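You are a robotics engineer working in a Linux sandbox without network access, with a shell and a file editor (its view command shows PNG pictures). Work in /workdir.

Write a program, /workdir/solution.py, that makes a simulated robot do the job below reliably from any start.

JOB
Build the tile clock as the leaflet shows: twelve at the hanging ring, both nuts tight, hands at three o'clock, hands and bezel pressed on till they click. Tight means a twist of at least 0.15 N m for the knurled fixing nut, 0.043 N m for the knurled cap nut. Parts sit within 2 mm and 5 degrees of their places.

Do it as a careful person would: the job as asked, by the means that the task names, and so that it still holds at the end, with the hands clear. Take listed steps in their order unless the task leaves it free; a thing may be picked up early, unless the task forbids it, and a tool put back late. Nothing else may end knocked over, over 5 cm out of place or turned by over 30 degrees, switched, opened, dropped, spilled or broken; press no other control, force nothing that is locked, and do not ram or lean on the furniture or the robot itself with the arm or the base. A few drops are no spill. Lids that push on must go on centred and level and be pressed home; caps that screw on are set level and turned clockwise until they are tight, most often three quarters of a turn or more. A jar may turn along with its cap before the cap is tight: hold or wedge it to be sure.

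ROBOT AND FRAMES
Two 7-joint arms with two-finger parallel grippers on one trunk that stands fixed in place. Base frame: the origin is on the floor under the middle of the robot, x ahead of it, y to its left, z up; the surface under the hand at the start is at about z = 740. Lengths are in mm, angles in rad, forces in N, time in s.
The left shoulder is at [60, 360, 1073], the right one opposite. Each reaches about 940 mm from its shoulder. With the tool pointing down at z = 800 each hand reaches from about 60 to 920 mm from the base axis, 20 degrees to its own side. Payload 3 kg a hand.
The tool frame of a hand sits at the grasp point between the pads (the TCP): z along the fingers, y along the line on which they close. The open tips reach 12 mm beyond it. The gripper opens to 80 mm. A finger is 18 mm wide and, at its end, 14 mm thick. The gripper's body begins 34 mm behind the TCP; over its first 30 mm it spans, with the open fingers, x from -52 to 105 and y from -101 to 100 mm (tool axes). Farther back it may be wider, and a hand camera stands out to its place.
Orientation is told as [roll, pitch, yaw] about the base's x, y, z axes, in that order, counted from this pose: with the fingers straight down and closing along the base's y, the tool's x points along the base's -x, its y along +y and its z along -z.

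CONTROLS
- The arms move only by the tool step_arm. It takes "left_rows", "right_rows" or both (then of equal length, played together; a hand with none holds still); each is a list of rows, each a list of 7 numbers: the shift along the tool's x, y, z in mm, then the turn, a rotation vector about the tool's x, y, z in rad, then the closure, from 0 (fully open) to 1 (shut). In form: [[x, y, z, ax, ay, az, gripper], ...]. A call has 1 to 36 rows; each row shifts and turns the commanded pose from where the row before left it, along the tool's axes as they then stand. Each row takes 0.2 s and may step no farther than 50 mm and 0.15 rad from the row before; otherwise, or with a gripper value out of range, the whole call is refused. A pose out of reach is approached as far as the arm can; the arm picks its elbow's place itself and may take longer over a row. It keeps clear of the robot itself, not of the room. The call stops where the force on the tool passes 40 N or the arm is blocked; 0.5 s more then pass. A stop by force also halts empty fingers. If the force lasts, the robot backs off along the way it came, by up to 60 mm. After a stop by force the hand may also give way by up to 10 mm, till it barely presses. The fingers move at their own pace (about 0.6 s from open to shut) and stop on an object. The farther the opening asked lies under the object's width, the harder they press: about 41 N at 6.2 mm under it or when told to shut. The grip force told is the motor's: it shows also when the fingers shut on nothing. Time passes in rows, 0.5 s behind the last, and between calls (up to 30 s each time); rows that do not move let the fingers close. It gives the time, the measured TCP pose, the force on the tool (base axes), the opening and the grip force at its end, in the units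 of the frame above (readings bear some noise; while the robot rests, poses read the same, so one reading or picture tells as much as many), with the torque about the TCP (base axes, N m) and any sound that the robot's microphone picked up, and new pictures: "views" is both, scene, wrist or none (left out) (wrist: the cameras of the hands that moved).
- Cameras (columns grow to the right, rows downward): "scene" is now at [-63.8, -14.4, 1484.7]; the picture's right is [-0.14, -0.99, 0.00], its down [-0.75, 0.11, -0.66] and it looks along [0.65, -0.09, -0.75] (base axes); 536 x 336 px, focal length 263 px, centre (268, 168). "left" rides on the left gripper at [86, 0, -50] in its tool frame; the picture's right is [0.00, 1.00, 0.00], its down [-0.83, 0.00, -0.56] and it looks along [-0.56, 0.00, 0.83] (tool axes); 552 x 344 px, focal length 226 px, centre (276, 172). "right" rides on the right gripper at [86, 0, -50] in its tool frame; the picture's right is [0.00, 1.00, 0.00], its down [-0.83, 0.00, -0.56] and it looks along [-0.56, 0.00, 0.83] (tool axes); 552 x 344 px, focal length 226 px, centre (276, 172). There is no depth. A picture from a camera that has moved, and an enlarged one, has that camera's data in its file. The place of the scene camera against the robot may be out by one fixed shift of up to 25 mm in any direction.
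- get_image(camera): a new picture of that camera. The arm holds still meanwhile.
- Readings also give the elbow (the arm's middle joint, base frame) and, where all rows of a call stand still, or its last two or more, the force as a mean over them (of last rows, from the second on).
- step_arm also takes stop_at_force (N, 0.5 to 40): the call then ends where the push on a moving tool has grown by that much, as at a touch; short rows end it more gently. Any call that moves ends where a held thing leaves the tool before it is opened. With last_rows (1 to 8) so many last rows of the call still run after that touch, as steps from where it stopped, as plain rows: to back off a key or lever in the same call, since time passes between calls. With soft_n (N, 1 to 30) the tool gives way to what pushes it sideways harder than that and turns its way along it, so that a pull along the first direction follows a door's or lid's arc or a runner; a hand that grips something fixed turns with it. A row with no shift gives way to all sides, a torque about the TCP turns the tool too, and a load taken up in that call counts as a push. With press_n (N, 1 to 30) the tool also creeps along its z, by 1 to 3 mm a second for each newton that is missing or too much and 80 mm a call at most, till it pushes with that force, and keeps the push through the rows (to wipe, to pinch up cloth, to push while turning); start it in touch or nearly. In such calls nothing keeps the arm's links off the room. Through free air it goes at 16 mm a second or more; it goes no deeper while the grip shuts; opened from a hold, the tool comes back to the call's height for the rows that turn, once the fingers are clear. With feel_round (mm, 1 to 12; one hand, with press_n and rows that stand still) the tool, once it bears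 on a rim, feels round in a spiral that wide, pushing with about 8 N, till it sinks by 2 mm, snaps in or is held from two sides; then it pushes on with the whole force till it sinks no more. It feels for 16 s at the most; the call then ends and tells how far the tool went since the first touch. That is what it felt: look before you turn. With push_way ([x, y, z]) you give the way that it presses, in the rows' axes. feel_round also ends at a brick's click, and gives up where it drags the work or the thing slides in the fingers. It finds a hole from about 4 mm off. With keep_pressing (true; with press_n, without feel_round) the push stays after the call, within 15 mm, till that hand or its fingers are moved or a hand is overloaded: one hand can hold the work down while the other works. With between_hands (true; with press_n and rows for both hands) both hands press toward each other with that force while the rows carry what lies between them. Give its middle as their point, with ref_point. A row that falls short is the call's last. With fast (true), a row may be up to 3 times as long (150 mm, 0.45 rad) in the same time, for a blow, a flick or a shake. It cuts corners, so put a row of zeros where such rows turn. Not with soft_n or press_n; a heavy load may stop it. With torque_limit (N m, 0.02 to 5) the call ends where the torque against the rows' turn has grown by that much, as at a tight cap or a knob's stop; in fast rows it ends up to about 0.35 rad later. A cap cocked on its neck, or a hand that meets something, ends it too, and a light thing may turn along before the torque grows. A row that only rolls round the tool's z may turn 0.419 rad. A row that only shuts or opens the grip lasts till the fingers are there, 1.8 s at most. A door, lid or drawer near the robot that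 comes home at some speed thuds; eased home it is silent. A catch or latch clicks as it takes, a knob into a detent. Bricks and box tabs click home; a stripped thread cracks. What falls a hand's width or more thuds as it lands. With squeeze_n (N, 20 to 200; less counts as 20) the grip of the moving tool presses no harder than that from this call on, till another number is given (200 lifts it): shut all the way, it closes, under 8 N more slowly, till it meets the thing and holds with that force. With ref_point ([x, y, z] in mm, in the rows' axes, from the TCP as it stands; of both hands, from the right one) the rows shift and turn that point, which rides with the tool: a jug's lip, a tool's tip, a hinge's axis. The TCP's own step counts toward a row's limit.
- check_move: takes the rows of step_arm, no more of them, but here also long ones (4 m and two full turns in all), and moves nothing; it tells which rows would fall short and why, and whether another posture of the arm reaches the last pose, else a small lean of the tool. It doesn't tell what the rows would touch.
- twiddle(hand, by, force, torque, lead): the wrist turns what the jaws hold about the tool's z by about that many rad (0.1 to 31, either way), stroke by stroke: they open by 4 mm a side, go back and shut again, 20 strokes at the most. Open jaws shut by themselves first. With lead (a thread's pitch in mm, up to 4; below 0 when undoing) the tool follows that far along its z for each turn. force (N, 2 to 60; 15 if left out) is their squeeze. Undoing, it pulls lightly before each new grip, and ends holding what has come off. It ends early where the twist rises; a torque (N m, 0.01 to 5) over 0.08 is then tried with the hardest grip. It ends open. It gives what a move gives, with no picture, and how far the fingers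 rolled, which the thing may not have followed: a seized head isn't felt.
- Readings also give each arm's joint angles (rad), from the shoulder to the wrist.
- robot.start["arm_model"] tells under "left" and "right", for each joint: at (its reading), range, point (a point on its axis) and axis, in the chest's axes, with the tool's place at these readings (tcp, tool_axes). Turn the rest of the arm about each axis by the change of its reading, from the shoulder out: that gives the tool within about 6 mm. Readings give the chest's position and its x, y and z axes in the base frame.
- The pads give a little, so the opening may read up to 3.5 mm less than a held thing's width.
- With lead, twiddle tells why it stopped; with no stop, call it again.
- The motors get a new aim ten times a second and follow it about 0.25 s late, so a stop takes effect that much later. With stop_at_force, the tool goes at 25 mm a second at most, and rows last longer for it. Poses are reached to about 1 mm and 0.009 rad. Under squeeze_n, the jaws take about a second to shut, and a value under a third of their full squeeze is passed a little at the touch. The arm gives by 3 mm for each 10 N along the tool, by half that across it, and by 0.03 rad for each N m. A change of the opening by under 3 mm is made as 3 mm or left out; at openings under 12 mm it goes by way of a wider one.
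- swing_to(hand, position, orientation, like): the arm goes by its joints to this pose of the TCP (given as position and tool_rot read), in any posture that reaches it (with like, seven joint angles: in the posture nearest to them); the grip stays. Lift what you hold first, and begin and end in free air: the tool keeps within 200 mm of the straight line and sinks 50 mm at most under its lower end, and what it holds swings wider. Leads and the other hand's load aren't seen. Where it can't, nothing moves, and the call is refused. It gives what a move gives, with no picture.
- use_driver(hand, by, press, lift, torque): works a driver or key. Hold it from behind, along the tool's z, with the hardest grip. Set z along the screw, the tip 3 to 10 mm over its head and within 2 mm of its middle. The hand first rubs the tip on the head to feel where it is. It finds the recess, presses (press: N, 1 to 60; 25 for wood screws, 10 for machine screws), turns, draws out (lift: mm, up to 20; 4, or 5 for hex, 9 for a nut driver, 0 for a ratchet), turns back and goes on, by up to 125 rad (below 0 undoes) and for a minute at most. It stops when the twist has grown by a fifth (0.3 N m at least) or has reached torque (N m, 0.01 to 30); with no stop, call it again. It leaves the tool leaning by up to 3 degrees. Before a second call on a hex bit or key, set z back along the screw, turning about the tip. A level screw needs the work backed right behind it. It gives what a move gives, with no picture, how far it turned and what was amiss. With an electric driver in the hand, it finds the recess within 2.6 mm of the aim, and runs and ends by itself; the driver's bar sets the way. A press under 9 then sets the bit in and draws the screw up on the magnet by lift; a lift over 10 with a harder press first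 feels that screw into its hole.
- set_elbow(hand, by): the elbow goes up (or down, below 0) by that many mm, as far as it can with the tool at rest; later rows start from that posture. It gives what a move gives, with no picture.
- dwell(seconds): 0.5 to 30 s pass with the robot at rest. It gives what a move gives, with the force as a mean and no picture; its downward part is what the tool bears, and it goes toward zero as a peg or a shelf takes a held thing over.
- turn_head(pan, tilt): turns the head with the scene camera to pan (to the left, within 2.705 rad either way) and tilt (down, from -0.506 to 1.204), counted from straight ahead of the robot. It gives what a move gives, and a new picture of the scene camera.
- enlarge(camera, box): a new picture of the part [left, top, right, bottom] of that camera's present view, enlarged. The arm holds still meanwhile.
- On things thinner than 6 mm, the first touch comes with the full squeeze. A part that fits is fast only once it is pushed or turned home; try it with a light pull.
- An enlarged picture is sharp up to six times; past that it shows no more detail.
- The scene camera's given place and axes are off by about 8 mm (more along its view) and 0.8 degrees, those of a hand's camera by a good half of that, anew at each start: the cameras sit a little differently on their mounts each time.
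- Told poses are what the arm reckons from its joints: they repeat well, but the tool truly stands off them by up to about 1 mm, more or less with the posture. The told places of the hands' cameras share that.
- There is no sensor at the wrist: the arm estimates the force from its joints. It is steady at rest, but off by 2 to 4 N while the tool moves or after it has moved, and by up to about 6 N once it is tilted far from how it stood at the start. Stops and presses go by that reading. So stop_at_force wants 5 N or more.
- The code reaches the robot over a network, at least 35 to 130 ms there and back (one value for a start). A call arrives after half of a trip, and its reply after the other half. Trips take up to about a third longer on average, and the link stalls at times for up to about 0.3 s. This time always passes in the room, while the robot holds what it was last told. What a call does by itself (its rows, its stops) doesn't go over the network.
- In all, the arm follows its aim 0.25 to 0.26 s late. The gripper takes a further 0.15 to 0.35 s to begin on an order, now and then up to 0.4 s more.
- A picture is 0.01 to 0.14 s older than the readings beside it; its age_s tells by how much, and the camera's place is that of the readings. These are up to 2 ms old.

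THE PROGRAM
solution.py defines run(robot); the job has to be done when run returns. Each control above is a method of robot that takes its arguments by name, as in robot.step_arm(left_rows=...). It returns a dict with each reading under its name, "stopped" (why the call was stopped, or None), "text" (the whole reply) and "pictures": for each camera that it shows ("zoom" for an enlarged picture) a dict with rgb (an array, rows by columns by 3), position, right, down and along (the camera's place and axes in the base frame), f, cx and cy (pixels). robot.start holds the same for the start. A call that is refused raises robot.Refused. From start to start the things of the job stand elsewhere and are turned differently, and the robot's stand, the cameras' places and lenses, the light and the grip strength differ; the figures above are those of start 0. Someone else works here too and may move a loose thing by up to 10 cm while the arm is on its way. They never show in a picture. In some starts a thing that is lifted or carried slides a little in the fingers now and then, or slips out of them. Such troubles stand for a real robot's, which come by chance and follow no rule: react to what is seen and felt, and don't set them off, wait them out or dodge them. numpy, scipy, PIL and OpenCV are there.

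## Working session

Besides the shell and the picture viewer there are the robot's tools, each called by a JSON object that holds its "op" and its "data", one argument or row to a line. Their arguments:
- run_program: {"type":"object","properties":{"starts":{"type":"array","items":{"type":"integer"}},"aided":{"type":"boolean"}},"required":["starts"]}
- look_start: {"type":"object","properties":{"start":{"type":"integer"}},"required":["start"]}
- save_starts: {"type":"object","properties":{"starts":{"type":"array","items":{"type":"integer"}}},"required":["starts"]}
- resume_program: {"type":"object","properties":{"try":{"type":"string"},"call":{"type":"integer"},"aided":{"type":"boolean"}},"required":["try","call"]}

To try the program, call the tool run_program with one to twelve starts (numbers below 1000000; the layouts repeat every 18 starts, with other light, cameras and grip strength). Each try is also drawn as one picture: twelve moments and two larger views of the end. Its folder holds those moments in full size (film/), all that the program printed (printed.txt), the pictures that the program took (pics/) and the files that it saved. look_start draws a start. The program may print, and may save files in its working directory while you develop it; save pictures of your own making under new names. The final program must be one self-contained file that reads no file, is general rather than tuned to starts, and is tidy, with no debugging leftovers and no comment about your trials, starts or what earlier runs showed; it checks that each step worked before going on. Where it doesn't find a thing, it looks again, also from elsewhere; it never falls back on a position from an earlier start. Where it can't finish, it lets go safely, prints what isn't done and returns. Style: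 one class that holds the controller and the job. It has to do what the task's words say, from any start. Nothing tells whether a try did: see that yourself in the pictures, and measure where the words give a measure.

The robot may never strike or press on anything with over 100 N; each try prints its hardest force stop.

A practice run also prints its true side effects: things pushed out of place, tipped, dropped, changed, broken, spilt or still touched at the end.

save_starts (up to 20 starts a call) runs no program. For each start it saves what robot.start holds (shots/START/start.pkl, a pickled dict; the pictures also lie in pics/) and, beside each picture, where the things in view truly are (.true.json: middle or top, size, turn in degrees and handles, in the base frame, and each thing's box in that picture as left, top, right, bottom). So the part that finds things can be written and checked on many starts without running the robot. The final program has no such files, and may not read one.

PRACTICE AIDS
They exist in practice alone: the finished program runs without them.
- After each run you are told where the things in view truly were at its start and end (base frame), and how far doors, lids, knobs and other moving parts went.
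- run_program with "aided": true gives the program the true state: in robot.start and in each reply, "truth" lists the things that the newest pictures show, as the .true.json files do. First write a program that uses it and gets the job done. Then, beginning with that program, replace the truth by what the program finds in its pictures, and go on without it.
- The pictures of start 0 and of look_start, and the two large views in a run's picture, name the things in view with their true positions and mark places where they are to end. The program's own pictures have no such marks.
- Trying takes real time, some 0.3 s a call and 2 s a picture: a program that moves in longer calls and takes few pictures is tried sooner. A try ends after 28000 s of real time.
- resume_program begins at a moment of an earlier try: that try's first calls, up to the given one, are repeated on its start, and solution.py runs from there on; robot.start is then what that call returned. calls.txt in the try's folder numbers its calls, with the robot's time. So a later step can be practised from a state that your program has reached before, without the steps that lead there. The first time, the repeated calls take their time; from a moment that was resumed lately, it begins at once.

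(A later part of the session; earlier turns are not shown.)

```bash
cd /workdir && cat clock.py | sed -n 1,480p
```

```text
"""Builds the tile clock with two arms, guided by the hand cameras. Lengths in mm, angles in rad.

Every thing has a frame: a part's lies in the middle of its underside, the case's on the dial at the
spindle with x toward the hanging ring. Things are found by fitting their known edges to pictures.
"""
from itertools import product
from types import SimpleNamespace

import cv2
import numpy as np
from numpy.linalg import inv, norm
from scipy.ndimage import gaussian_filter, map_coordinates, maximum_filter
from scipy.optimize import least_squares
from scipy.spatial import cKDTree
from scipy.spatial.transform import Rotation

HANDS = ("left", "right")
SIDE = {"left": 1.0, "right": -1.0}
FINGERS_DOWN = np.diag([-1.0, 1.0, -1.0, 1.0])
FINGERTIP = 12.0
CAMERA_MOUNT = np.array([[0, -0.8268, -0.5625, 86], [1, 0, 0, 0], [0, -0.5625, 0.8268, -50], [0, 0, 0, 1]])
GREY, BRASS, COLOUR = np.array([[0.33, 0.34, 0.33]]), np.array([[0.6, 0.4, 0.0]]), np.eye(3)

HOUR = np.pi / 6
DIAL_HEIGHT = 24.0
SPINDLE_HEIGHT = 37.0
THREAD_HEIGHT = 20.0
TILE_HEIGHT = 9.93
NUMERALS = ("XII", "I", "II", "III", "IIII", "V", "VI", "VII", "VIII", "IX", "X", "XI")
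STEPS = ("XII", "III", "VI", "IX", "I", "II", "IIII", "V", "VII", "VIII", "X", "XI",
         "disc", "washer", "fixing nut", "bezel", "hour hand", "minute hand", "cap nut")
# For each letter: the width of its cell, and each stroke's place at the top, place at the foot and width.
LETTERS = {"I": (4.4, [(0, 0, 2.5)]),
           "V": (11.0, [(-3.6, 0, 2.5), (3.8, 0, 1.4)]),
           "X": (11.0, [(-3.6, 3.6, 2.5), (3.8, -3.8, 1.4)])}


# -------------------------------------------------------------------- frames

def frame(x=0.0, y=0.0, z=0.0, yaw=0.0):
    c, s = np.cos(yaw), np.sin(yaw)
    return np.array([[c, -s, 0, x], [s, c, 0, y], [0, 0, 1, z], [0, 0, 0, 1]], float)


def twist(six):
    """The frame for a shift and a rotation vector."""
    pose = frame(*six[:3])
    pose[:3, :3] = Rotation.from_rotvec(six[3:]).as_matrix()
    return pose


def untwist(pose):
    return np.r_[pose[:3, 3], Rotation.from_matrix(pose[:3, :3]).as_rotvec()]


def carry(pose, points):
    return np.asarray(points, float) @ pose[:3, :3].T + pose[:3, 3]


def wrap(angle):
    return (angle + np.pi) % (2 * np.pi) - np.pi


def heading(pose):
    return np.arctan2(-pose[0, 1], pose[1, 1])


def turns(count):
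    return np.arange(count) * 2 * np.pi / count


def upright(x, y, z, yaw=0.0, lean=0.0):
    """A tool pose; a positive lean points the fingers away from the camera's side."""
    return frame(x, y, z, yaw) @ FINGERS_DOWN @ twist([0, 0, 0, 0, -lean, 0])


def at_height(pose, z):
    return frame(z=z - pose[2, 3]) @ pose


def level(pose):
    return frame(*pose[:3, 3], heading(pose))


def apart(a, b):
    return norm(a[:2, 3] - b[:2, 3])


def grid(xs, ys, zs):
    return np.array(list(product(xs, ys, zs)), float)


# -------------------------------------------------------------------- shapes

def line_edges(a, b, z, spacing, drop=0.0):
    """Edges are rows of point, normal toward the darker side, tangent and depth of the wall below."""
    a, b = np.asarray(a, float), np.asarray(b, float)
    length = norm(b - a)
    dx, dy = (b - a) / length
    inset = min(2 / length, 0.35)
    along = np.linspace(inset, 1 - inset, max(2, int(length / spacing)))
    return np.array([[*(a + t * (b - a)), z, dy, -dx, 0, dx, dy, 0, drop] for t in along])


def polygon_edges(corners, z, spacing, drop=0.0):
    """An anticlockwise polygon is bright inside, a clockwise one dark."""
    return np.vstack([line_edges(a, b, z, spacing, drop) for a, b in zip(corners, np.roll(corners, -1, 0))])


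def circle_edges(radius, z, drop=0.0, count=48, sign=1):
    c, s, o = np.cos(turns(count)), np.sin(turns(count)), np.zeros(count)
    return np.c_[radius * c, radius * s, o + z, sign * c, sign * s, o, -s, c, o, o + drop]


def moved(pose, edges):
    turn = pose[:3, :3].T
    return np.c_[carry(pose, edges[:, :3]), edges[:, 3:6] @ turn, edges[:, 6:9] @ turn, edges[:, 9]]


def wedge(inner, outer, gap):
    """Corners of one hour's sector between two distances from the spindle, a gap short of its borders."""
    near, far = np.array([inner, outer]) * np.tan(HOUR / 2) - gap / np.cos(HOUR / 2)
    return np.array([[inner, -near], [outer, -far], [outer, far], [inner, near]]) - [65, 0]


def strokes(numeral):
    """The raised strokes of a numeral as clockwise polygons."""
    left = sum(LETTERS[letter][0] for letter in numeral) / 2
    for letter in numeral:
        cell, bars = LETTERS[letter]
        for top, foot, width in bars:
            top, foot, half = left - cell / 2 - top, left - cell / 2 - foot, width / 2
            yield np.array([[-3, foot + half], [18, top + half], [18, top - half], [-3, foot - half]], np.float32)
        left -= cell


def inked(numeral, points):
    return np.any([[cv2.pointPolygonTest(stroke, point, True) > -0.1 for point in points[:, :2].tolist()]
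                   for stroke in strokes(numeral)], axis=0)


def numeral_edges(numeral):
    edges = np.vstack([polygon_edges(stroke, TILE_HEIGHT, 3.5, -0.55) for stroke in strokes(numeral)])
    return edges[~inked(numeral, edges[:, :2] - 1.2 * edges[:, 3:5])]


def pointer_edges(half_outline):
    """The edges of a clock hand from one side of its blade, tail first."""
    side = np.array(half_outline, float)
    blade = polygon_edges(np.vstack([side * [1, -1], side[-2::-1]]), 1.5, 2.5, 1.5)
    hub = circle_edges(7.5, 5, 5)
    return np.vstack([blade[np.abs(blade[:, 0]) > 12], hub[np.abs(hub[:, 1]) > 3]])


def thing(edges, colour, yaws, body=None, grain=3.0, **more):
    """How a thing looks, the turns in which it is sought, and the points of its body that the hands must miss."""
    return SimpleNamespace(edges=edges, colour=colour, yaws=np.array(yaws, float), round=len(yaws) == 1,
                           body=edges[:, :3] if body is None else body, grain=grain, **more)


def tile(hour):
    numeral = numeral_edges(NUMERALS[hour])
    return thing(np.vstack([TILE_FACE, polygon_edges(TILE, TILE_HEIGHT, 3, TILE_HEIGHT), numeral]), GREY, turns(36),
                 np.vstack([TILE_FACE[:, :3], grid((-12, 0, 12), (-5, 5), (TILE_HEIGHT,))]), marks=numeral,
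                 handle=(3, 0, TILE_HEIGHT), ink=inked(NUMERALS[hour], FACE_POINTS), rise=10,
                 seat=frame(yaw=-hour * HOUR) @ frame(65, 0, -4), entry=4, width=50,
                 grips=[upright(0, 0, FINGERTIP + 5, yaw) for yaw in (-np.pi / 2, np.pi / 2)])


def spindle_part(edges, rest, seat, width, tips, hour=None, **more):
    """A part that rests on the board and goes over the spindle; tips is the fingertips' height over its underside."""
    return thing(np.vstack(edges), COLOUR, [0] if hour is None else turns(90), grain=1.2, rest=frame(*rest),
                 seat=frame(z=seat, yaw=-(hour or 0) * HOUR), entry=(THREAD_HEIGHT if seat < THREAD_HEIGHT else SPINDLE_HEIGHT) - seat,
                 width=width, rise=16,
                 grips=[upright(0, 0, FINGERTIP + tips, yaw) for yaw in turns(12 if hour is None else 2)], **more)


TILE = wedge(40.15, 89.83, 1.75)
TILE_FACE = polygon_edges(TILE, TILE_HEIGHT, 3)
FACE_POINTS = grid(np.arange(-2, 17, 0.5), np.arange(-13, 13.1, 0.5), (TILE_HEIGHT + 0.3,))
POCKET = moved(frame(65), polygon_edges(wedge(39.2, 90.6, 1.0)[::-1], 0, 5))
POCKET[POCKET[:, 0] < 39.3, 2] = -0.3
RIM = circle_edges(99.35, 0.2, 0, 96)
RING = moved(frame(124.35, 0, -12.9), np.vstack([circle_edges(13.65, 0, 0, 24)[np.r_[:9, 16:24]],
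                                                 circle_edges(8.6, 0, 0, 16, -1)]))
SLOPE = np.array([[1, 0, 0.55, -8], [0, 1, 0, 0], [0, 0, 1, 0], [0, 0, 0, 1]])
THINGS = {
    "tile": thing(TILE_FACE, GREY, turns(36)),
    **{numeral: tile(hour) for hour, numeral in enumerate(NUMERALS)},
    "disc": spindle_part([circle_edges(29, 2.3, 2.3, 72), circle_edges(5.4, 8, 0, 16, -1)], (7.4, 62.1, 16), 0, 24, 3.2),
    "washer": spindle_part([circle_edges(11, 3), circle_edges(5.4, 3, 0, 24, -1)], (0, 0, 17), 8, 22, 0.5),
    "fixing nut": spindle_part([circle_edges(11.7, 7), circle_edges(5, 7, 0, 24, -1)], (48, 0.2, 14), 11, 24, 1.0,
                               thread=SimpleNamespace(pitch=1.5, length=9.0, squeeze=20, torque=0.2)),
    "hour hand": spindle_part([pointer_edges([(-17, 4.4), (-7.5, 2.7), (8, 2.3), (39, 1.7), (39.1, 5), (44, 6.5),
                                              (50, 2.3), (58, 0)])], (83.6, 76.4, 18), 20, 15, 0.7, hour=3),
    "minute hand": spindle_part([pointer_edges([(-17, 3.5), (-7.5, 2.2), (8, 1.9), (69, 1.2), (69.1, 3), (72, 4),
                                                (76.5, 1.5), (82, 0)])], (103.9, 38.5, 18), 25, 15, 0.7, hour=0),
    "cap nut": spindle_part([circle_edges(7, 9, 9)], (94, 0.4, 13.5), 30, 14, 2.5,
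                            thread=SimpleNamespace(pitch=0.7, length=4.3, squeeze=15, torque=0.06)),
    "bezel": thing(np.vstack([circle_edges(86, 10.6, 0, 144, -1), circle_edges(101.45, 14.3, 4, 48)]), COLOUR, [0],
                   np.vstack([circle_edges(r, 14, 0, 72)[:, :3] for r in (87, 104)]),
                   seat=frame(z=-4), entry=12, width=18, rise=14,
                   grips=[frame(yaw=place) @ upright(95, 0, FINGERTIP + 8, yaw)
                          for place in turns(18) for yaw in (-np.pi / 2, np.pi / 2)]),
    "case": thing(RIM, BRASS, [0],
                  np.vstack([circle_edges(107, -4, 0, 96)[:, :3], RING[:, :3],
                             *[circle_edges(4, z, 0, 4)[:, :3] for z in (15, SPINDLE_HEIGHT)]]),
                  handle=(0, 0, 31)),
    "board": thing(polygon_edges([(-27.5, -21.3), (195, -21.3), (195, 101.8), (-27.5, 101.8)], 10, 5),
                   np.array([[1.0, 0, 0]]), np.linspace(-1.4, 1.4, 57), handle=(58, 36, 10)),
    "leaflet": thing(line_edges((0, 216), (0, -216), 0, 8), GREY, np.linspace(-0.4, 0.4, 21),
                     carry(SLOPE, grid((0,), np.arange(-232, 233, 16), np.arange(0, 270, 16))),
                     zone=(frame(850, -50), (170, 150))),
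    "wall": thing(line_edges((0, 200), (0, -200), 0, 8), GREY, np.linspace(-0.4, 0.4, 21),
                  grid((-5,), np.arange(-400, 401, 25), np.arange(20, 400, 40)), 6,
                  zone=(frame(600, 560, 0, np.pi / 2), (170, 0))),
}
ON_BOARD = [name for name in STEPS if hasattr(THINGS[name], "rest")]

# Heights of the tool over the table: for carrying and close looks, and for looking over the whole table.
HOVER, OVERVIEW = 100.0, 340.0
PARKED = {"left": upright(380, 330, 950), "right": upright(380, -420, 950)}
STATIONS = (("left", 660, 230), ("left", 400, 230), ("right", 660, -280), ("right", 400, -280),
            ("right", 520, -480), ("right", 560, -60), ("left", 300, 60), ("left", 540, 300))
# Views of the dial for calibrating a camera: turn, lean, and how far the camera stands back and above.
CALIBRATION = ((0, 0, 130, 200), (-1.9, 0, 120, 180), (1.2, 0, 120, 180),
               (0, 0.55, 190, 160), (0, -0.3, 60, 170), (0, 0, 110, 125))


class ClockBuilder:
    """A step that goes wrong raises RuntimeError; the part is then sought afresh and the step is tried again."""

    def __init__(self, robot):
        self.robot = robot
        self.now = robot.start
        self.lens = {hand: robot.start["pictures"][hand] for hand in HANDS}
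        self.mount = {hand: CAMERA_MOUNT for hand in HANDS}
        self.closure = {hand: 0.0 for hand in HANDS}
        self.hand = "left"
        self.table = 740.0
        self.snaps = 0
        self.places = {}  # where each loose thing was last seen
        self.fitted = {}  # the parts that are in the clock, in the case's frame
        self.load = None  # the name of the part in the working hand
        self.held = None  # that part's pose in the tool's frame

    # ---------------------------------------------------------------- the arms

    def act(self, control, **args):
        reply = getattr(self.robot, control)(**args)
        if "left_position" in reply:
            self.now = reply
        self.snaps += any(word in str(reply.get("heard")) for word in ("snap", "click"))
        return reply

    def tool(self):
        pose = frame(*self.now[self.hand + "_position"])
        pose[:3, :3] = Rotation.from_euler("xyz", self.now[self.hand + "_tool_rot"]).as_matrix()
        return pose @ FINGERS_DOWN

    def opening(self):
        return self.now[self.hand + "_gripper_width"]

    @staticmethod
    def shoulder(hand):
        return np.array([60.0, 360.0 * SIDE[hand], 1073.0])

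    def bearing(self, hand, pose):
        dx, dy = pose[:2, 3] - self.shoulder(hand)[:2]
        return np.arctan2(dy, dx)

    def wrist_turn(self, hand, pose):
        """How far the last joint stands from the middle of its range."""
        return wrap(heading(pose) - self.bearing(hand, pose) + SIDE[hand] * np.pi / 4)

    def reach(self, hand, pose):
        """How much farther the arm could stretch; the wrist joint sits on a circle behind the tool."""
        axis = pose[:3, 2]
        way = self.shoulder(hand) - pose[:3, 3] + 220 * axis
        along = way @ axis
        return 706 - np.hypot(along, norm(way - along * axis) - 88)

    def obstacles(self, without=()):
        poses = {**self.places, **{name: self.places["case"] @ pose for name, pose in self.fitted.items()}}
        return np.vstack([np.zeros((1, 3))] + [carry(pose, THINGS[name].body)
                                               for name, pose in poses.items() if name not in without])

    @staticmethod
    def clearance(pose, opening, obstacles, load=None):
        """The least distance of some points from the hand, taken as a few boxes, and from a load's points."""
        half = opening / 2
        boxes = np.array([[(-9, half, -10), (9, half + 14, FINGERTIP)], [(-11, half, -22), (11, half + 28, -10)],
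                          [(-14, half, -34), (14, half + 60, -22)], [(-52, 0, -108), (30, 103, -34)],
                          [(30, 0, -100), (112, 20, -40)], [(-80, 0, -260), (80, 80, -108)]])
        points = carry(inv(pose), obstacles)
        mirrored = np.c_[points[:, 0], np.abs(points[:, 1]), points[:, 2]]
        gaps = [np.maximum(low - mirrored, mirrored - high) for low, high in boxes]
        if load is not None:
            gaps.append(np.maximum(load.min(0) - points, points - load.max(0)))
        return norm(np.maximum(gaps, 0), axis=2).min()

    def strain(self, hand, pose, opening, obstacles):
        """Small for a comfortable pose; infinite for one out of reach or too close to something."""
        reach, wrist = self.reach(hand, pose), 2.75 - abs(self.wrist_turn(hand, pose))
        if reach <= 0 or wrist <= 0:
            return np.inf
        room = self.clearance(pose, opening, obstacles) - 1.5
        return 30 / (reach + 5) + 0.5 / (wrist + 0.1) + 5 / (room + 1) if room > 0 else np.inf

    def between(self, start, goal, step):
        """Poses from start to goal that turn the way round which the wrist allows."""
        ends = []
        for pose in (start, goal):
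            yaw = self.wrist_turn(self.hand, pose) + self.bearing(self.hand, pose) - SIDE[self.hand] * np.pi / 4
            ends.append(np.r_[pose[:3, 3], yaw, untwist(inv(upright(0, 0, 0, yaw)) @ pose)[3:]])
        change = ends[1] - ends[0]
        count = int(max(norm(change[:3]) / step, norm(change[3:]) / 0.13)) + 1
        return [upright(*p[:4]) @ twist(np.r_[0, 0, 0, p[4:]]) for p in np.linspace(*ends, count + 1)[1:]]

    def play(self, steps, **options):
        rows = [[*map(float, step), self.closure[self.hand]] for step in steps]
        return self.act("step_arm", **{self.hand + "_rows": rows}, **options)["stopped"]

    def stay(self, count, **options):
        return self.play(np.zeros((count, 6)), **options)

    def move(self, *goals, step=45.0, **options):
        """Goes through the goals in straight lines; tells why it was stopped, if it was."""
        poses = [self.tool()]
        for goal in goals:
            poses += self.between(poses[-1], goal, step)
        for first in range(1, len(poses), 36):
            way = [self.tool()] + poses[first:first + 36]
            stopped = self.play([untwist(inv(a) @ b) for a, b in zip(way, way[1:])], **options)
            if stopped:
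                return stopped
        return None

    def go(self, *goals, **options):
        stopped = self.move(*goals, **options)
        if stopped or norm(self.tool()[:3, 3] - goals[-1][:3, 3]) > 20:
            raise RuntimeError(stopped or "the arm fell short")

    def lower(self, goal):
        """Goes on gently until it is at the goal or touches something; tells how far short it ended."""
        self.move(goal, step=5, stop_at_force=7)
        return self.tool()[2, 3] - goal[2, 3]

    def sink(self, depth):
        """Goes straight down by as much, past light touches, until the load bears."""
        goal = frame(z=-depth) @ self.tool()
        for _ in range(3):
            before = self.tool()[2, 3]
            if self.lower(at_height(self.tool(), goal[2, 3])) < 2.5 or before - self.tool()[2, 3] < 0.6:
                return

    def rise(self):
        pose = self.tool()
        if pose[2, 3] < self.table + HOVER - 5:
            self.go(at_height(pose, self.table + HOVER), step=15)

    def settle(self, goal, point=(0, 0, 0)):
        """Nudges the tool until a point that rides with it stands where it would with the tool at the goal."""
        for tolerance in (0.35, 0.4, 0.5, 0.6, 0.7):
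            error = carry(goal, point) - carry(self.tool(), point)
            off = np.abs(error) > tolerance * np.array([1, 1, 1.6])
            if not off.any():
                return
            nudge = off * np.sign(error) * np.clip(np.abs(error), 0.55, 3)
            self.play([np.r_[nudge @ self.tool()[:3, :3], 0, 0, 0]])

    def travel(self, goal):
        """Goes over to a pose at the lowest height at which hand and load clear everything."""
        obstacles = self.obstacles([self.load])
        load = carry(self.held, THINGS[self.load].body) if self.load else None
        for height in self.table + HOVER + np.array([0, 30, 60, 100, 160, 240]):
            ends = [at_height(pose, max(height, pose[2, 3])) for pose in (self.tool(), goal)]
            if all(self.clearance(pose, self.opening(), obstacles, load) > 6 for pose in self.between(*ends, 25)):
                break
        self.go(*ends, goal)

    def jaws(self, opening):
        self.closure[self.hand] = float(np.clip(1 - opening / 80, 0, 1))
        self.stay(2, squeeze_n=200)

    def park(self):
        if apart(self.tool(), PARKED[self.hand]) > 20:
            self.rise()
            self.travel(PARKED[self.hand])

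    def use(self, hand):
        """Makes a hand the working one and takes the other out of its way."""
        self.hand = HANDS[1 - HANDS.index(hand)]
        self.park()
        self.hand = hand

    # ---------------------------------------------------------------- the cameras

    def look(self, points=None, margin=0.0):
        """A picture from the working hand's camera, enlarged round the points where some are given."""
        tool = self.tool()
        if points is None:
            picture = self.act("get_image", camera=self.hand)["pictures"][self.hand]
        else:
            lens = self.lens[self.hand]
            size = np.array(lens["rgb"].shape[1::-1], float)
            points = np.vstack([points + shift for shift in grid((-margin, margin), (-margin, margin), (0,))])
            uv = np.clip(self.project({**lens, "eye": tool @ self.mount[self.hand]}, points), 0, size)
            half = size / 2 * np.clip(np.max(np.ptp(uv, axis=0) / size), 1 / 6, 0.99)
            middle = np.clip((uv.min(0) + uv.max(0)) / 2, half, size - half)
            box = np.r_[middle - half, middle + half].tolist()
            picture = self.act("enlarge", camera=self.hand, box=box)["pictures"]["zoom"]
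        axes = np.array([picture["right"], picture["down"], picture["along"]], float).T
        tool[:3, :3] = Rotation.from_matrix(axes @ CAMERA_MOUNT[:3, :3].T).as_matrix()
        view = {**picture, "tool": tool, "eye": tool @ self.mount[self.hand]}
        half = self.opening() / 2
        tip = grid((-10.5, 10.5), (half - 1.5, half + 16), (-12, 12.5))
        root = np.vstack([tip[tip[:, 2] < 0], grid((-14, 14), (half + 12, half + 62), (-36,))])
        return self.covered(view, [carry(tool, solid * [1, side, 1]) for solid in (tip, root) for side in (1, -1)])

    def look_at(self, name, pose, margin):
        return self.look(carry(pose, THINGS[name].edges[:, :3]), margin)

    def covered(self, view, solids):
        """The view with the pixels blanked that some convex solids hide."""
        mask = np.zeros(view["rgb"].shape[:2], np.uint8)
        for corners in solids:
            cv2.fillConvexPoly(mask, cv2.convexHull(np.rint(self.project(view, corners)).astype(np.int32)), 1)
        pixels = view["pixels"] if "pixels" in view else gaussian_filter(view["rgb"].astype(float), (0.9, 0.9, 0))
        return {**view, "pixels": np.where(mask[..., None], np.nan, pixels)}

    @staticmethod
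    def project(view, points):
        seen = carry(inv(view["eye"]), points)
        return seen[..., :2] / np.maximum(seen[..., 2:], 1.0) * view["f"] + [view["cx"] - 0.5, view["cy"] - 0.5]

    @staticmethod
    def sample(view, colour, uv):
        """Layers of weighted colour at some pixels; with a single layer, edges count by their sign."""
        layers = np.moveaxis(view["pixels"] @ colour.T, 2, 0)
        return np.array([map_coordinates(layer, [uv[..., 1], uv[..., 0]], order=1, cval=np.nan) for layer in layers])

    def search(self, view, shape, pose, half):
        """Scores and poses, best first, at which a shape shows within half of a level pose."""
        edges, grain = shape.edges, shape.grain
        size = int(norm(edges[:, :2], axis=1).max() / grain) + 2
        xs, ys = (np.arange(-n, n + 1) * grain for n in np.ceil(np.broadcast_to(half, 2) / grain) + size)
        plane = np.dstack([*np.meshgrid(xs, ys), np.full((len(ys), len(xs)), np.median(edges[:, 2]))])
        plan = self.sample(view, shape.colour, self.project(view, carry(pose, plane)))
        dy, dx = np.nan_to_num(np.gradient(plan, axis=(1, 2)))
        power = min(len(plan), 2)
        field = np.sum((-dx - 1j * dy) ** power, 0) / np.sum(dx * dx + dy * dy + 16, 0) ** (power / 2)
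        field = cv2.GaussianBlur(np.dstack([field.real, field.imag]).astype(np.float32), (0, 0), 0.8)
        scores = []
        for yaw in shape.yaws:
            turned = moved(frame(yaw=yaw), edges)
            normals = (turned[:, 3] + 1j * turned[:, 4]) ** power / len(edges)
            columns, rows = np.rint(turned[:, :2] / grain).astype(int).T + size
            pattern = np.zeros((2 * size + 1, 2 * size + 1, 2), np.float32)
            np.add.at(pattern, (rows, columns), np.c_[normals.real, normals.imag])
            scores.append(cv2.matchTemplate(field, pattern, cv2.TM_CCORR))
        best, which = np.max(scores, 0), np.argmax(scores, 0)
        peaks = zip(*np.nonzero((best == maximum_filter(best, size)) & (best > 0.2)))
        return [(best[r, c], pose @ frame(xs[c + size], ys[r + size], 0, shape.yaws[which[r, c]]))
                for r, c in sorted(peaks, key=lambda peak: -best[peak])]

    def match(self, view, shape, pose, span):
        """Where the picture changes most steeply across each edge, within span mm of its expected place.

        A wall that faces the camera is taken at its foot.
        """
        edges = shape.edges.copy()
        eye = carry(inv(pose), view["eye"][:3, 3])
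        edges[:, 2] -= edges[:, 9] * (np.sum((eye - edges[:, :3]) * edges[:, 3:6], 1) > 0)
        placed = moved(pose, edges)
        uv = self.project(view, placed[:, :3])
        along, outward = (self.project(view, placed[:, :3] + 0.1 * way) - uv for way in (placed[:, 6:9], placed[:, 3:6]))
        across = along[:, ::-1] * [1, -1] / np.maximum(norm(along, axis=1, keepdims=True), 1e-9)
        across *= np.sign(np.sum(outward * across, 1, keepdims=True))
        scale = view["f"] / np.maximum(carry(inv(view["eye"]), placed[:, :3])[:, 2], 1.0)
```

```bash
cd /workdir && cat clock.py | sed -n 481,1000p
```

```text
        reach = np.clip(span * np.median(scale), 2.5, 60)
        steps = np.arange(-reach - 1, reach + 1.25, 0.5)
        profile = self.sample(view, shape.colour, uv[:, None] + steps[:, None] * across[:, None])
        fall = profile[..., :-2] - profile[..., 2:]
        fall = fall[0] if len(fall) == 1 else norm(fall, axis=0)
        shown = ~np.isnan(fall).any(1)
        fall = np.nan_to_num(fall)
        peak = np.clip(fall.argmax(1), 1, fall.shape[1] - 2)
        before, top, after = (fall[np.arange(len(fall)), peak + k] for k in (-1, 0, 1))
        offset = steps[peak + 1] + 0.25 * (before - after) / np.minimum(before - 2 * top + after, -1e-6)
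        found = shown & (top > 3) & (top >= before) & (top >= after)
        return SimpleNamespace(points=edges[found, :3], uv=(uv + offset[:, None] * across)[found],
                               across=across[found], scale=scale[found], shown=shown.sum())

    def misses(self, view, pose, matched):
        """How far, in mm, a posed thing's edges lie from where they were matched."""
        return np.sum((self.project(view, carry(pose, matched.points)) - matched.uv) * matched.across, 1) / matched.scale

    @staticmethod
    def softened(misses, scale):
        return np.sign(misses) * np.sqrt(np.log1p((misses / scale) ** 2))

    def fit(self, views, shape, pose, slack, spans=(3, 1.5, 0.7)):
        """Fits a shape's edges to pictures; slack is the play sideways, in height, in tilt and in turn.

        Gives the share of the edges in sight that agree, and the pose.
        """
        slack = np.array(slack, float)[[0, 0, 1, 2, 2, 3]]
        change = np.zeros(6)
        for span in spans:
            pairs = [(view, self.match(view, shape, pose @ twist(change * slack), span)) for view in views]

            def misses(x):
                return np.concatenate([self.misses(view, pose @ twist(x * slack), matched) for view, matched in pairs])

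            weight = 4 / np.sqrt(16 + len(misses(change)))
            change = least_squares(lambda x: np.r_[weight * self.softened(misses(x), 0.05 + span / 8), x],
                                   change, max_nfev=15).x
        agree = np.abs(misses(change)) < 0.25 + 0.7 / np.concatenate([matched.scale for _, matched in pairs])
        shown = max(sum(matched.shown for _, matched in pairs), len(shape.edges) / 4)
        return agree.sum() / shown, pose @ twist(change * slack)

    def spot(self, view, name, guess, half, rise=0.5, tilt=0.005):
        """The best fit of a thing within half of a guess."""
        shape = THINGS[name]
        starts = [guess] + [pose for _, pose in self.search(view, shape, level(guess), half)[:2]]
        slack = (4, rise, tilt, 0.001 if shape.round else 0.1)
        return max((self.fit([view], shape, start, slack) for start in starts), key=lambda fit: fit[0])

    def read(self, view, pose):
        """The numeral on the tile at a pose, or None."""
        face = self.sample(view, GREY, self.project(view, carry(pose, FACE_POINTS)))[0]
        if np.isnan(face).any() or face.std() < 3:
            return None
        likeness = {numeral: -np.corrcoef(face, THINGS[numeral].ink)[0, 1] for numeral in NUMERALS}
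        numeral = max(likeness, key=likeness.get)
        return numeral if likeness[numeral] > 0.7 else None

    # ---------------------------------------------------------------- finding things

    def dial(self):
        """The case's edges as they show with the parts fitted so far."""
        edges = [RING] + ([] if "bezel" in self.fitted else [RIM])
        for hour, numeral in enumerate(NUMERALS):
            if numeral in self.fitted:
                edges.append(moved(self.fitted[numeral], THINGS[numeral].marks[::3]))
            else:
                beside = [NUMERALS[(hour + step) % 12] in self.fitted for step in (1, -1)]
                hidden = beside[0] & (POCKET[:, 4] > 0.9) | beside[1] & (POCKET[:, 4] < -0.9)
                edges.append(moved(frame(yaw=-hour * HOUR), POCKET[~hidden]))
        return thing(np.vstack(edges), BRASS, turns(12))

    def fit_case(self, view, guess, spans=(2.5, 1.2, 0.7)):
        share, pose = self.fit([view], self.dial(), guess, (5, 0.5, 0.001, 0.05), spans)
        return share, level(pose)

    def spot_case(self, view, guess):
        """The best fit of the case near a guess of its middle; the hanging ring tells its turn."""
        outline = "bezel" if "bezel" in self.fitted else "case"
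        inset = self.fitted.get(outline, frame())
        middle = level(self.spot(view, outline, guess @ inset, 20)[1] @ inv(inset))
        poses = [pose for _, pose in self.search(view, thing(RING, BRASS, turns(360), grain=1.5), middle, 0)]
        return max((self.fit_case(view, pose @ frame(yaw=turn), (4, 2, 1)) for pose in poses or [middle]
                    for turn in (0, -0.05, 0.05)), key=lambda fit: fit[0])

    def recognise(self, kind, guess):
        """Takes a closer look at a likely spot; gives the name of the thing there, which is noted, or None."""
        view = self.look_at(kind, guess, 30 if kind == "case" else 15)
        share, pose = self.spot_case(view, guess) if kind == "case" else self.spot(view, kind, guess, 10)
        name = self.read(view, pose) if kind == "tile" else kind
        if share < 0.5 or name is None or name in self.fitted:
            return None
        self.note(name, pose)
        return name

    def scan(self, wanted):
        """Seeks things in one wide picture; gives those that are still wanted."""
        view, wanted = self.look(), list(wanted)
        kinds = {name: "tile" if name in NUMERALS else name for name in wanted}
        for kind in dict.fromkeys(kinds.values()):
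            shape = THINGS[kind]
            if hasattr(shape, "zone"):
                middle, half = shape.zone
                for score, pose in self.search(view, shape, at_height(middle, self.table), half)[:1]:
                    if score > 0.75:
                        self.places[kind] = pose
                        wanted.remove(kind)
                continue
            under = frame(*view["tool"][:2, 3], self.table + DIAL_HEIGHT * (kind == "case"))
            chances = 2
            for score, guess in self.search(view, shape, under, 1.25 * (view["tool"][2, 3] - self.table)):
                known = [pose for name, pose in self.places.items() if name not in wanted and name != "board"]
                if not chances or kind not in [kinds[name] for name in wanted]:
                    break
                if all(apart(guess, pose) > 15 for pose in known):
                    name = self.recognise(kind, guess)
                    chances -= name is None
                    wanted = [other for other in wanted if other != name]
        return wanted

    def find(self, wanted):
        """Seeks things from one station after another."""
        for hand, x, y in STATIONS:
            if wanted:
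                self.use(hand)
                self.travel(upright(x, y, self.table + OVERVIEW))
                wanted = self.scan(wanted)
        if wanted:
            raise RuntimeError("not found: " + ", ".join(wanted))

    def viewpoint(self, middle, turn, lean, back, above):
        """A tool pose with the camera on a thing, drawn back to where the arm reaches it and has room."""
        yaw = self.bearing(self.hand, middle) + turn * SIDE[self.hand]
        pose = upright(0, 0, 0, yaw, lean)
        pose[:3, 3] = middle[:3, 3] + carry(frame(yaw=yaw), (-back, 0, above)) - carry(pose, CAMERA_MOUNT[:3, 3])
        homeward = frame(*carry(frame(yaw=self.bearing(self.hand, middle)), (-10, 0, 3)))
        obstacles = self.obstacles()
        for _ in range(40):
            if self.reach(self.hand, pose) < 10 or self.clearance(pose, 80, obstacles) < 15:
                pose = homeward @ pose
        return pose

    def calibrate(self):
        """Finds how the working hand's camera sits on its mount, and the table's height, from views of the dial."""
        dial, case, pairs = self.dial(), self.places["case"], []
        self.jaws(80)
        for station in CALIBRATION:
            self.travel(self.viewpoint(case, *station))
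            view = self.look_at("case", case, 5)
            starts = [pose for _, pose in self.search(view, thing(dial.edges, BRASS, [0], grain=1.5), case, 25)[:1]]
            for start in starts:
                share, pose = self.fit([view], dial, start, (5, 5, 0.02, 0.03), (4, 2, 1))
                if share > 0.6:
                    pairs.append((view, self.match(view, dial, pose, 1)))
        if len(pairs) < 4:
            raise RuntimeError("too few views of the dial")

        def misses(x):
            off = [self.misses({**view, "eye": view["tool"] @ CAMERA_MOUNT @ twist(x[:6])}, case @ twist(x[6:12]), matched)
                   - x[12] / matched.scale for view, matched in pairs]
            return np.r_[0.3 * self.softened(np.concatenate(off), 0.3), x[:3] / 5, x[3:6] / 0.01, x[8] / 5, x[9:11] / 0.003]

        x = least_squares(misses, np.zeros(13), x_scale="jac").x
        self.mount[self.hand] = CAMERA_MOUNT @ twist(x[:6])
        self.places["case"] = level(case @ twist(x[6:12]))
        self.table = self.places["case"][2, 3] - DIAL_HEIGHT

    def track_case(self):
        """Measures the case afresh from where the hand is; gives the picture."""
        case = self.places["case"]
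        view = self.look_at("case", case, 10)
        if self.load and self.load != "bezel":
            corners = carry(view["tool"] @ self.held, THINGS[self.load].body)
            view = self.covered(view, [np.vstack([corners + [0, 0, 2], corners - [0, 0, 12]])])
        share, pose = self.fit_case(view, at_height(case, self.table + DIAL_HEIGHT))
        if share < 0.5:
            share, pose = self.spot_case(view, at_height(case, self.table + DIAL_HEIGHT))
        if share < 0.5:
            raise RuntimeError("the case is not where it was")
        self.places["case"] = pose
        return view

    # ---------------------------------------------------------------- handling parts

    def plan(self, name, source, target):
        """The easiest way to take a part from one pose to another: strain, hand, grip and the pose it ends in."""
        part, options = THINGS[name], []
        around = self.obstacles([name])
        beside = self.obstacles([name, "case", *self.fitted]) if apart(target, self.places["case"]) < 70 else around
        for hand in HANDS:
            picks = [self.strain(hand, level(source) @ grip, part.width + 10, around) for grip in part.grips]
            puts = [self.strain(hand, target @ grip, part.width + 7, beside) for grip in part.grips]
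            pairs = [(np.argmin(picks), np.argmin(puts))] if part.round else [(k, k) for k in range(len(picks))]
            options += [SimpleNamespace(strain=picks[a] + puts[b], hand=hand, grip=part.grips[a],
                                        end=target @ part.grips[b] @ inv(part.grips[a])) for a, b in pairs]
        return min(options, key=lambda option: option.strain)

    def seat(self, name):
        return self.places["case"] @ THINGS[name].seat

    def riders(self, name):
        """The things that move when one is pushed over the table."""
        if name == "board":
            return [part for part in ON_BOARD if part in self.places
                    and apart(self.places[part], self.places[name] @ THINGS[part].rest) < 5]
        return list(self.fitted) if name == "case" else []

    def room(self, name):
        """A function that tells how far a thing at some pose would lie from all the others."""
        others = cKDTree(self.obstacles([name, *self.riders(name)])[:, :2])
        return lambda pose: others.query(carry(pose, THINGS[name].body)[:, :2])[0].min()

    def slide_goal(self, name, strain, farthest):
        """The near spot of least strain to which a thing can be pushed in a straight line."""
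        start, room = self.places[name], self.room(name)
        least, options = min(room(start) - 0.5, 10), []
        for yaw in turns(16):
            for length in np.arange(10, farthest + 1, 10):
                spot = frame(length * np.cos(yaw), length * np.sin(yaw)) @ start
                if room(spot) < least:
                    break
                options.append((strain(spot) + length / 40, spot))
        cost, spot = min(options, key=lambda option: option[0], default=(np.inf, None))
        if cost == np.inf:
            raise RuntimeError(f"there is nowhere to push the {name}")
        return spot

    def slide(self, name, spot):
        """Drags a thing over the table: the case by its spindle, a flat thing under the shut fingertips."""
        start, riders, opening = self.places[name], self.riders(name), 24 * (name == "case")
        around = self.obstacles([name, *riders])
        near = around if name == "case" else self.obstacles([name])
        options = []
        for hand, yaw, lean in product(HANDS, turns(16), (0, 0.15, 0.3)):
            touch = frame(*THINGS[name].handle) @ upright(0, 0, 0, yaw, lean) @ frame(-9 * (lean > 0), 0, -FINGERTIP)
            options.append((self.strain(hand, start @ touch, opening, near) + lean
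                            + self.strain(hand, spot @ touch, opening, around), hand, touch))
        strain, hand, touch = min(options, key=lambda option: option[0])
        if strain == np.inf:
            raise RuntimeError(f"no hand gets at the {name}")
        self.use(hand)
        self.jaws(opening)
        self.travel(at_height(start @ touch, self.table + HOVER))
        pose = self.glance(name)[1]
        if self.lower(frame(z=-4 * (name != "case")) @ level(pose) @ touch) > 7:
            raise RuntimeError(f"something is in the way over the {name}")
        self.jaws(0)
        shift = frame(*(spot[:2, 3] - pose[:2, 3]))
        self.places.update({other: shift @ self.places[other] for other in [name, *riders] if other in self.places})
        self.go(shift @ self.tool(), step=6)
        self.jaws(opening)
        self.rise()
        self.glance(name)

    def glance(self, name):
        """Checks from where the hand is that a thing lies where it was last seen; gives the picture and its pose."""
        if name == "case":
            return self.track_case(), self.places[name]
        view = self.look_at(name, self.places[name], 15)
        share, pose = self.spot(view, name, self.places[name], 15)
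        if share < 0.5 or name in NUMERALS and self.read(view, pose) != name:
            raise RuntimeError(f"the {name} is not where it was")
        self.note(name, pose)
        return view, pose

    def note(self, name, pose):
        if name == "board":
            parts = self.riders(name) if name in self.places else ON_BOARD
            self.places.update({part: pose @ THINGS[part].rest for part in parts})
        self.places[name] = pose

    def spare_reach(self, case):
        """How much reach is left at the farthest of the work that remains on a case at some pose."""
        spindle_hand = min(HANDS, key=lambda hand: apart(frame(*self.shoulder(hand)), self.places["board"]))
        spare = [self.reach(spindle_hand, case @ upright(0, 0, 25))]
        spare += [max(self.reach(hand, case @ THINGS[name].seat @ THINGS[name].grips[0]) for hand in HANDS)
                  for name in NUMERALS if name not in self.fitted]
        return min(spare)

    def draw_case_near(self):
        if self.spare_reach(self.places["case"]) < 3:
            self.slide("case", self.slide_goal("case", lambda spot: 0 if self.spare_reach(spot) > 15 else np.inf, 200))

    def free_spots(self, name):
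        room = self.room(name)
        spots = [frame(x, y, self.table) for x in range(340, 700, 60) for y in range(-360, 300, 60)]
        return [spot @ frame(yaw=yaw) for spot in spots if room(spot) > 40 and apart(spot, self.places["case"]) > 110
                for yaw in (turns(1) if THINGS[name].round else turns(8))]

    def bring(self, name):
        """Gets a part to where one hand can both take and fit it: by pushing it or by setting it down elsewhere."""
        pose, seat = self.places[name], self.seat(name)
        if name in self.riders("board"):
            rest = THINGS[name].rest
            self.slide("board", self.slide_goal("board", lambda spot: self.plan(name, spot @ rest, seat).strain, 40))
        elif self.plan(name, pose, pose).strain == np.inf:
            self.slide(name, self.slide_goal(name, lambda spot: min(
                self.plan(name, spot, seat).strain, self.plan(name, spot, spot).strain + 3), 160))
        else:
            plans = [(self.plan(name, pose, spot), self.plan(name, spot, seat)) for spot in self.free_spots(name)]
            first, second = min(plans, key=lambda pair: pair[0].strain + pair[1].strain)
            if first.strain + second.strain == np.inf:
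                raise RuntimeError(f"there is nowhere to set the {name} down")
            self.use(first.hand)
            self.pick(name, first.grip)
            self.set_down(first.end)

    def set_down(self, pose):
        goal = pose @ inv(self.held)
        self.travel(at_height(goal, self.table + HOVER))
        self.lower(frame(z=-2) @ goal)
        self.release()
        self.rise()

    def pick(self, name, grip):
        part, pose = THINGS[name], self.places[name]
        self.jaws(part.width + 10)
        self.travel(at_height(level(pose) @ grip, self.table + HOVER))
        high, pose = self.glance(name)
        if self.lower(frame(z=part.rise) @ level(pose) @ grip) > 3:
            raise RuntimeError(f"something is in the way over the {name}")
        low = self.look_at(name, pose, 4)
        share, pose = self.fit([high, low], part, pose, (2, 2, 0.01, 0.001 if part.round else 0.03), (1.5, 0.7))
        if share < 0.5:
            raise RuntimeError(f"the {name} is not where it was")
        self.places[name] = pose
        if self.lower(level(pose) @ grip) > 3:
            raise RuntimeError(f"something is in the way beside the {name}")
        self.settle(level(pose) @ grip)
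        self.jaws(0)
        if abs(self.opening() - part.width + 1) > 3:
            raise RuntimeError(f"the grip on the {name} is wrong")
        self.load, self.held = name, inv(self.tool()) @ pose
        self.held[1, 3] = inv(grip)[1, 3]
        self.rise()

    def check_load(self):
        """Measures how the part sits in the fingers now; if it has slid, then most likely downward."""
        part = THINGS[self.load]
        if abs(self.opening() - part.width + 1) > 3:
            raise RuntimeError(f"the {self.load} is out of the fingers")
        view = self.look_at(self.load, frame(z=-2) @ self.tool() @ self.held, 8)
        pose, turn = view["tool"] @ self.held, 0.001 if part.round else 0.02
        fits = [self.fit([view], part, frame(z=-drop) @ pose, (0.4, 3, 0.01, turn), (2, 1, 0.6)) for drop in (0, 3, 6)]
        if max(share for share, _ in fits) < 0.7:
            fits.append(self.spot(view, self.load, pose, 10, rise=3, tilt=0.1))
        share, pose = max(fits, key=lambda fit: fit[0])
        if share < 0.4:
            raise RuntimeError(f"the {self.load} has shifted in the fingers")
        self.held = inv(view["tool"]) @ pose

    def release(self):
        self.jaws(THINGS[self.load].width + 7)
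        self.places[self.load] = self.tool() @ self.held
        self.load = None

    def offer(self, seat, bearing):
        """Lowers the held part toward a seat in the case until it bears, no more than bearing above the seat."""
        part = THINGS[self.load]

        def gap():
            return (self.tool() @ self.held)[2, 3] - (self.places["case"] @ seat)[2, 3]

        for attempt in range(4):
            self.travel(at_height(self.places["case"] @ seat @ inv(self.held), self.table + HOVER))
            self.track_case()
            self.check_load()
            above = self.places["case"] @ frame(z=part.entry + 1.5) @ seat @ inv(self.held)
            if self.lower(above) < 6:
                self.settle(above, self.held[:3, 3])
                self.sink(gap() + 2)
            if gap() > bearing:
                self.check_load()
            if attempt and bearing < gap() < part.entry + 3:
                self.stay(4, press_n=8, feel_round=3)
            if gap() < bearing:
                return
            self.rise()
        raise RuntimeError(f"the {self.load} does not go in")

    def measure(self, name):
        """Where a part that was let go sits in the case's frame."""
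        part = THINGS[name]
        self.rise()
        self.track_case()
        view = self.look_at(name, self.seat(name), 6)
        shape = thing(np.vstack([TILE_FACE, part.marks]), GREY, part.yaws) if name in NUMERALS else part
        share, pose = self.fit([view], shape, self.seat(name), (1, 1, 0.01, 0.001 if part.round else 0.05), (2, 1, 0.6))
        return share, inv(self.places["case"]) @ pose

    def screw(self, name):
        part = THINGS[name]
        thread, height, rolled = part.thread, part.thread.length, 0.0
        self.release()

        def take_up():
            seat = self.places["case"] @ part.seat
            goal = at_height(upright(*seat[:3, 3], self.bearing(self.hand, seat)),
                             seat[2, 3] + height + part.grips[0][2, 3])
            self.go(goal, step=10)
            self.settle(goal)

        while rolled < 2 * np.pi * thread.length / thread.pitch + 6:
            take_up()
            reply = self.act("twiddle", hand=self.hand, by=8, lead=thread.pitch, force=thread.squeeze, torque=thread.torque)
            self.closure[self.hand] = 1 - self.opening() / 80
            rolled += reply["fingers rolled"] + 1
            height = max(0.0, height - reply["fingers rolled"] * thread.pitch / (2 * np.pi))
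            if reply["stopped"] and height < 1:
                break
        take_up()
        self.jaws(0)
        self.play([[0, 0, 0, 0, 0, 0.05]] * 14)
        self.jaws(part.width + 8)

    def press_home(self, name):
        snaps = self.snaps
        for force in (10, 15, 20, 25):
            if self.snaps == snaps:
                self.stay(8, press_n=force)
        self.release()

    def install(self, name):
        part = THINGS[name]
        self.draw_case_near()
        for _ in range(3):
            plan = self.plan(name, self.places[name], self.seat(name))
            if plan.strain < np.inf:
                break
            self.bring(name)
        seat = inv(self.places["case"]) @ plan.end
        self.use(plan.hand)
        self.pick(name, plan.grip)
        if hasattr(part, "thread"):
            self.offer(seat, part.thread.length + 1.5)
            self.screw(name)
        elif name in ("hour hand", "minute hand"):
            self.offer(seat, 2.5)
            self.press_home(name)
        elif name == "bezel":
            self.offer(seat, 6)
            raise NotImplementedError
        else:
            self.offer(seat, 1.5)
            self.release()
        share, pose = self.measure(name)
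        self.fitted[name] = pose
        del self.places[name]

    def survey(self):
        self.find(["case", "leaflet"])
        for hand in HANDS[::-1]:
            self.use(hand)
            self.calibrate()
        self.find(["leaflet", "wall", "board", "bezel", *NUMERALS])

    def build(self):
        if "board" not in self.places:
            self.survey()
        for name in STEPS:
            if name not in self.fitted:
                self.install(name)
        self.park()


def run(robot):
    ClockBuilder(robot).build()
```

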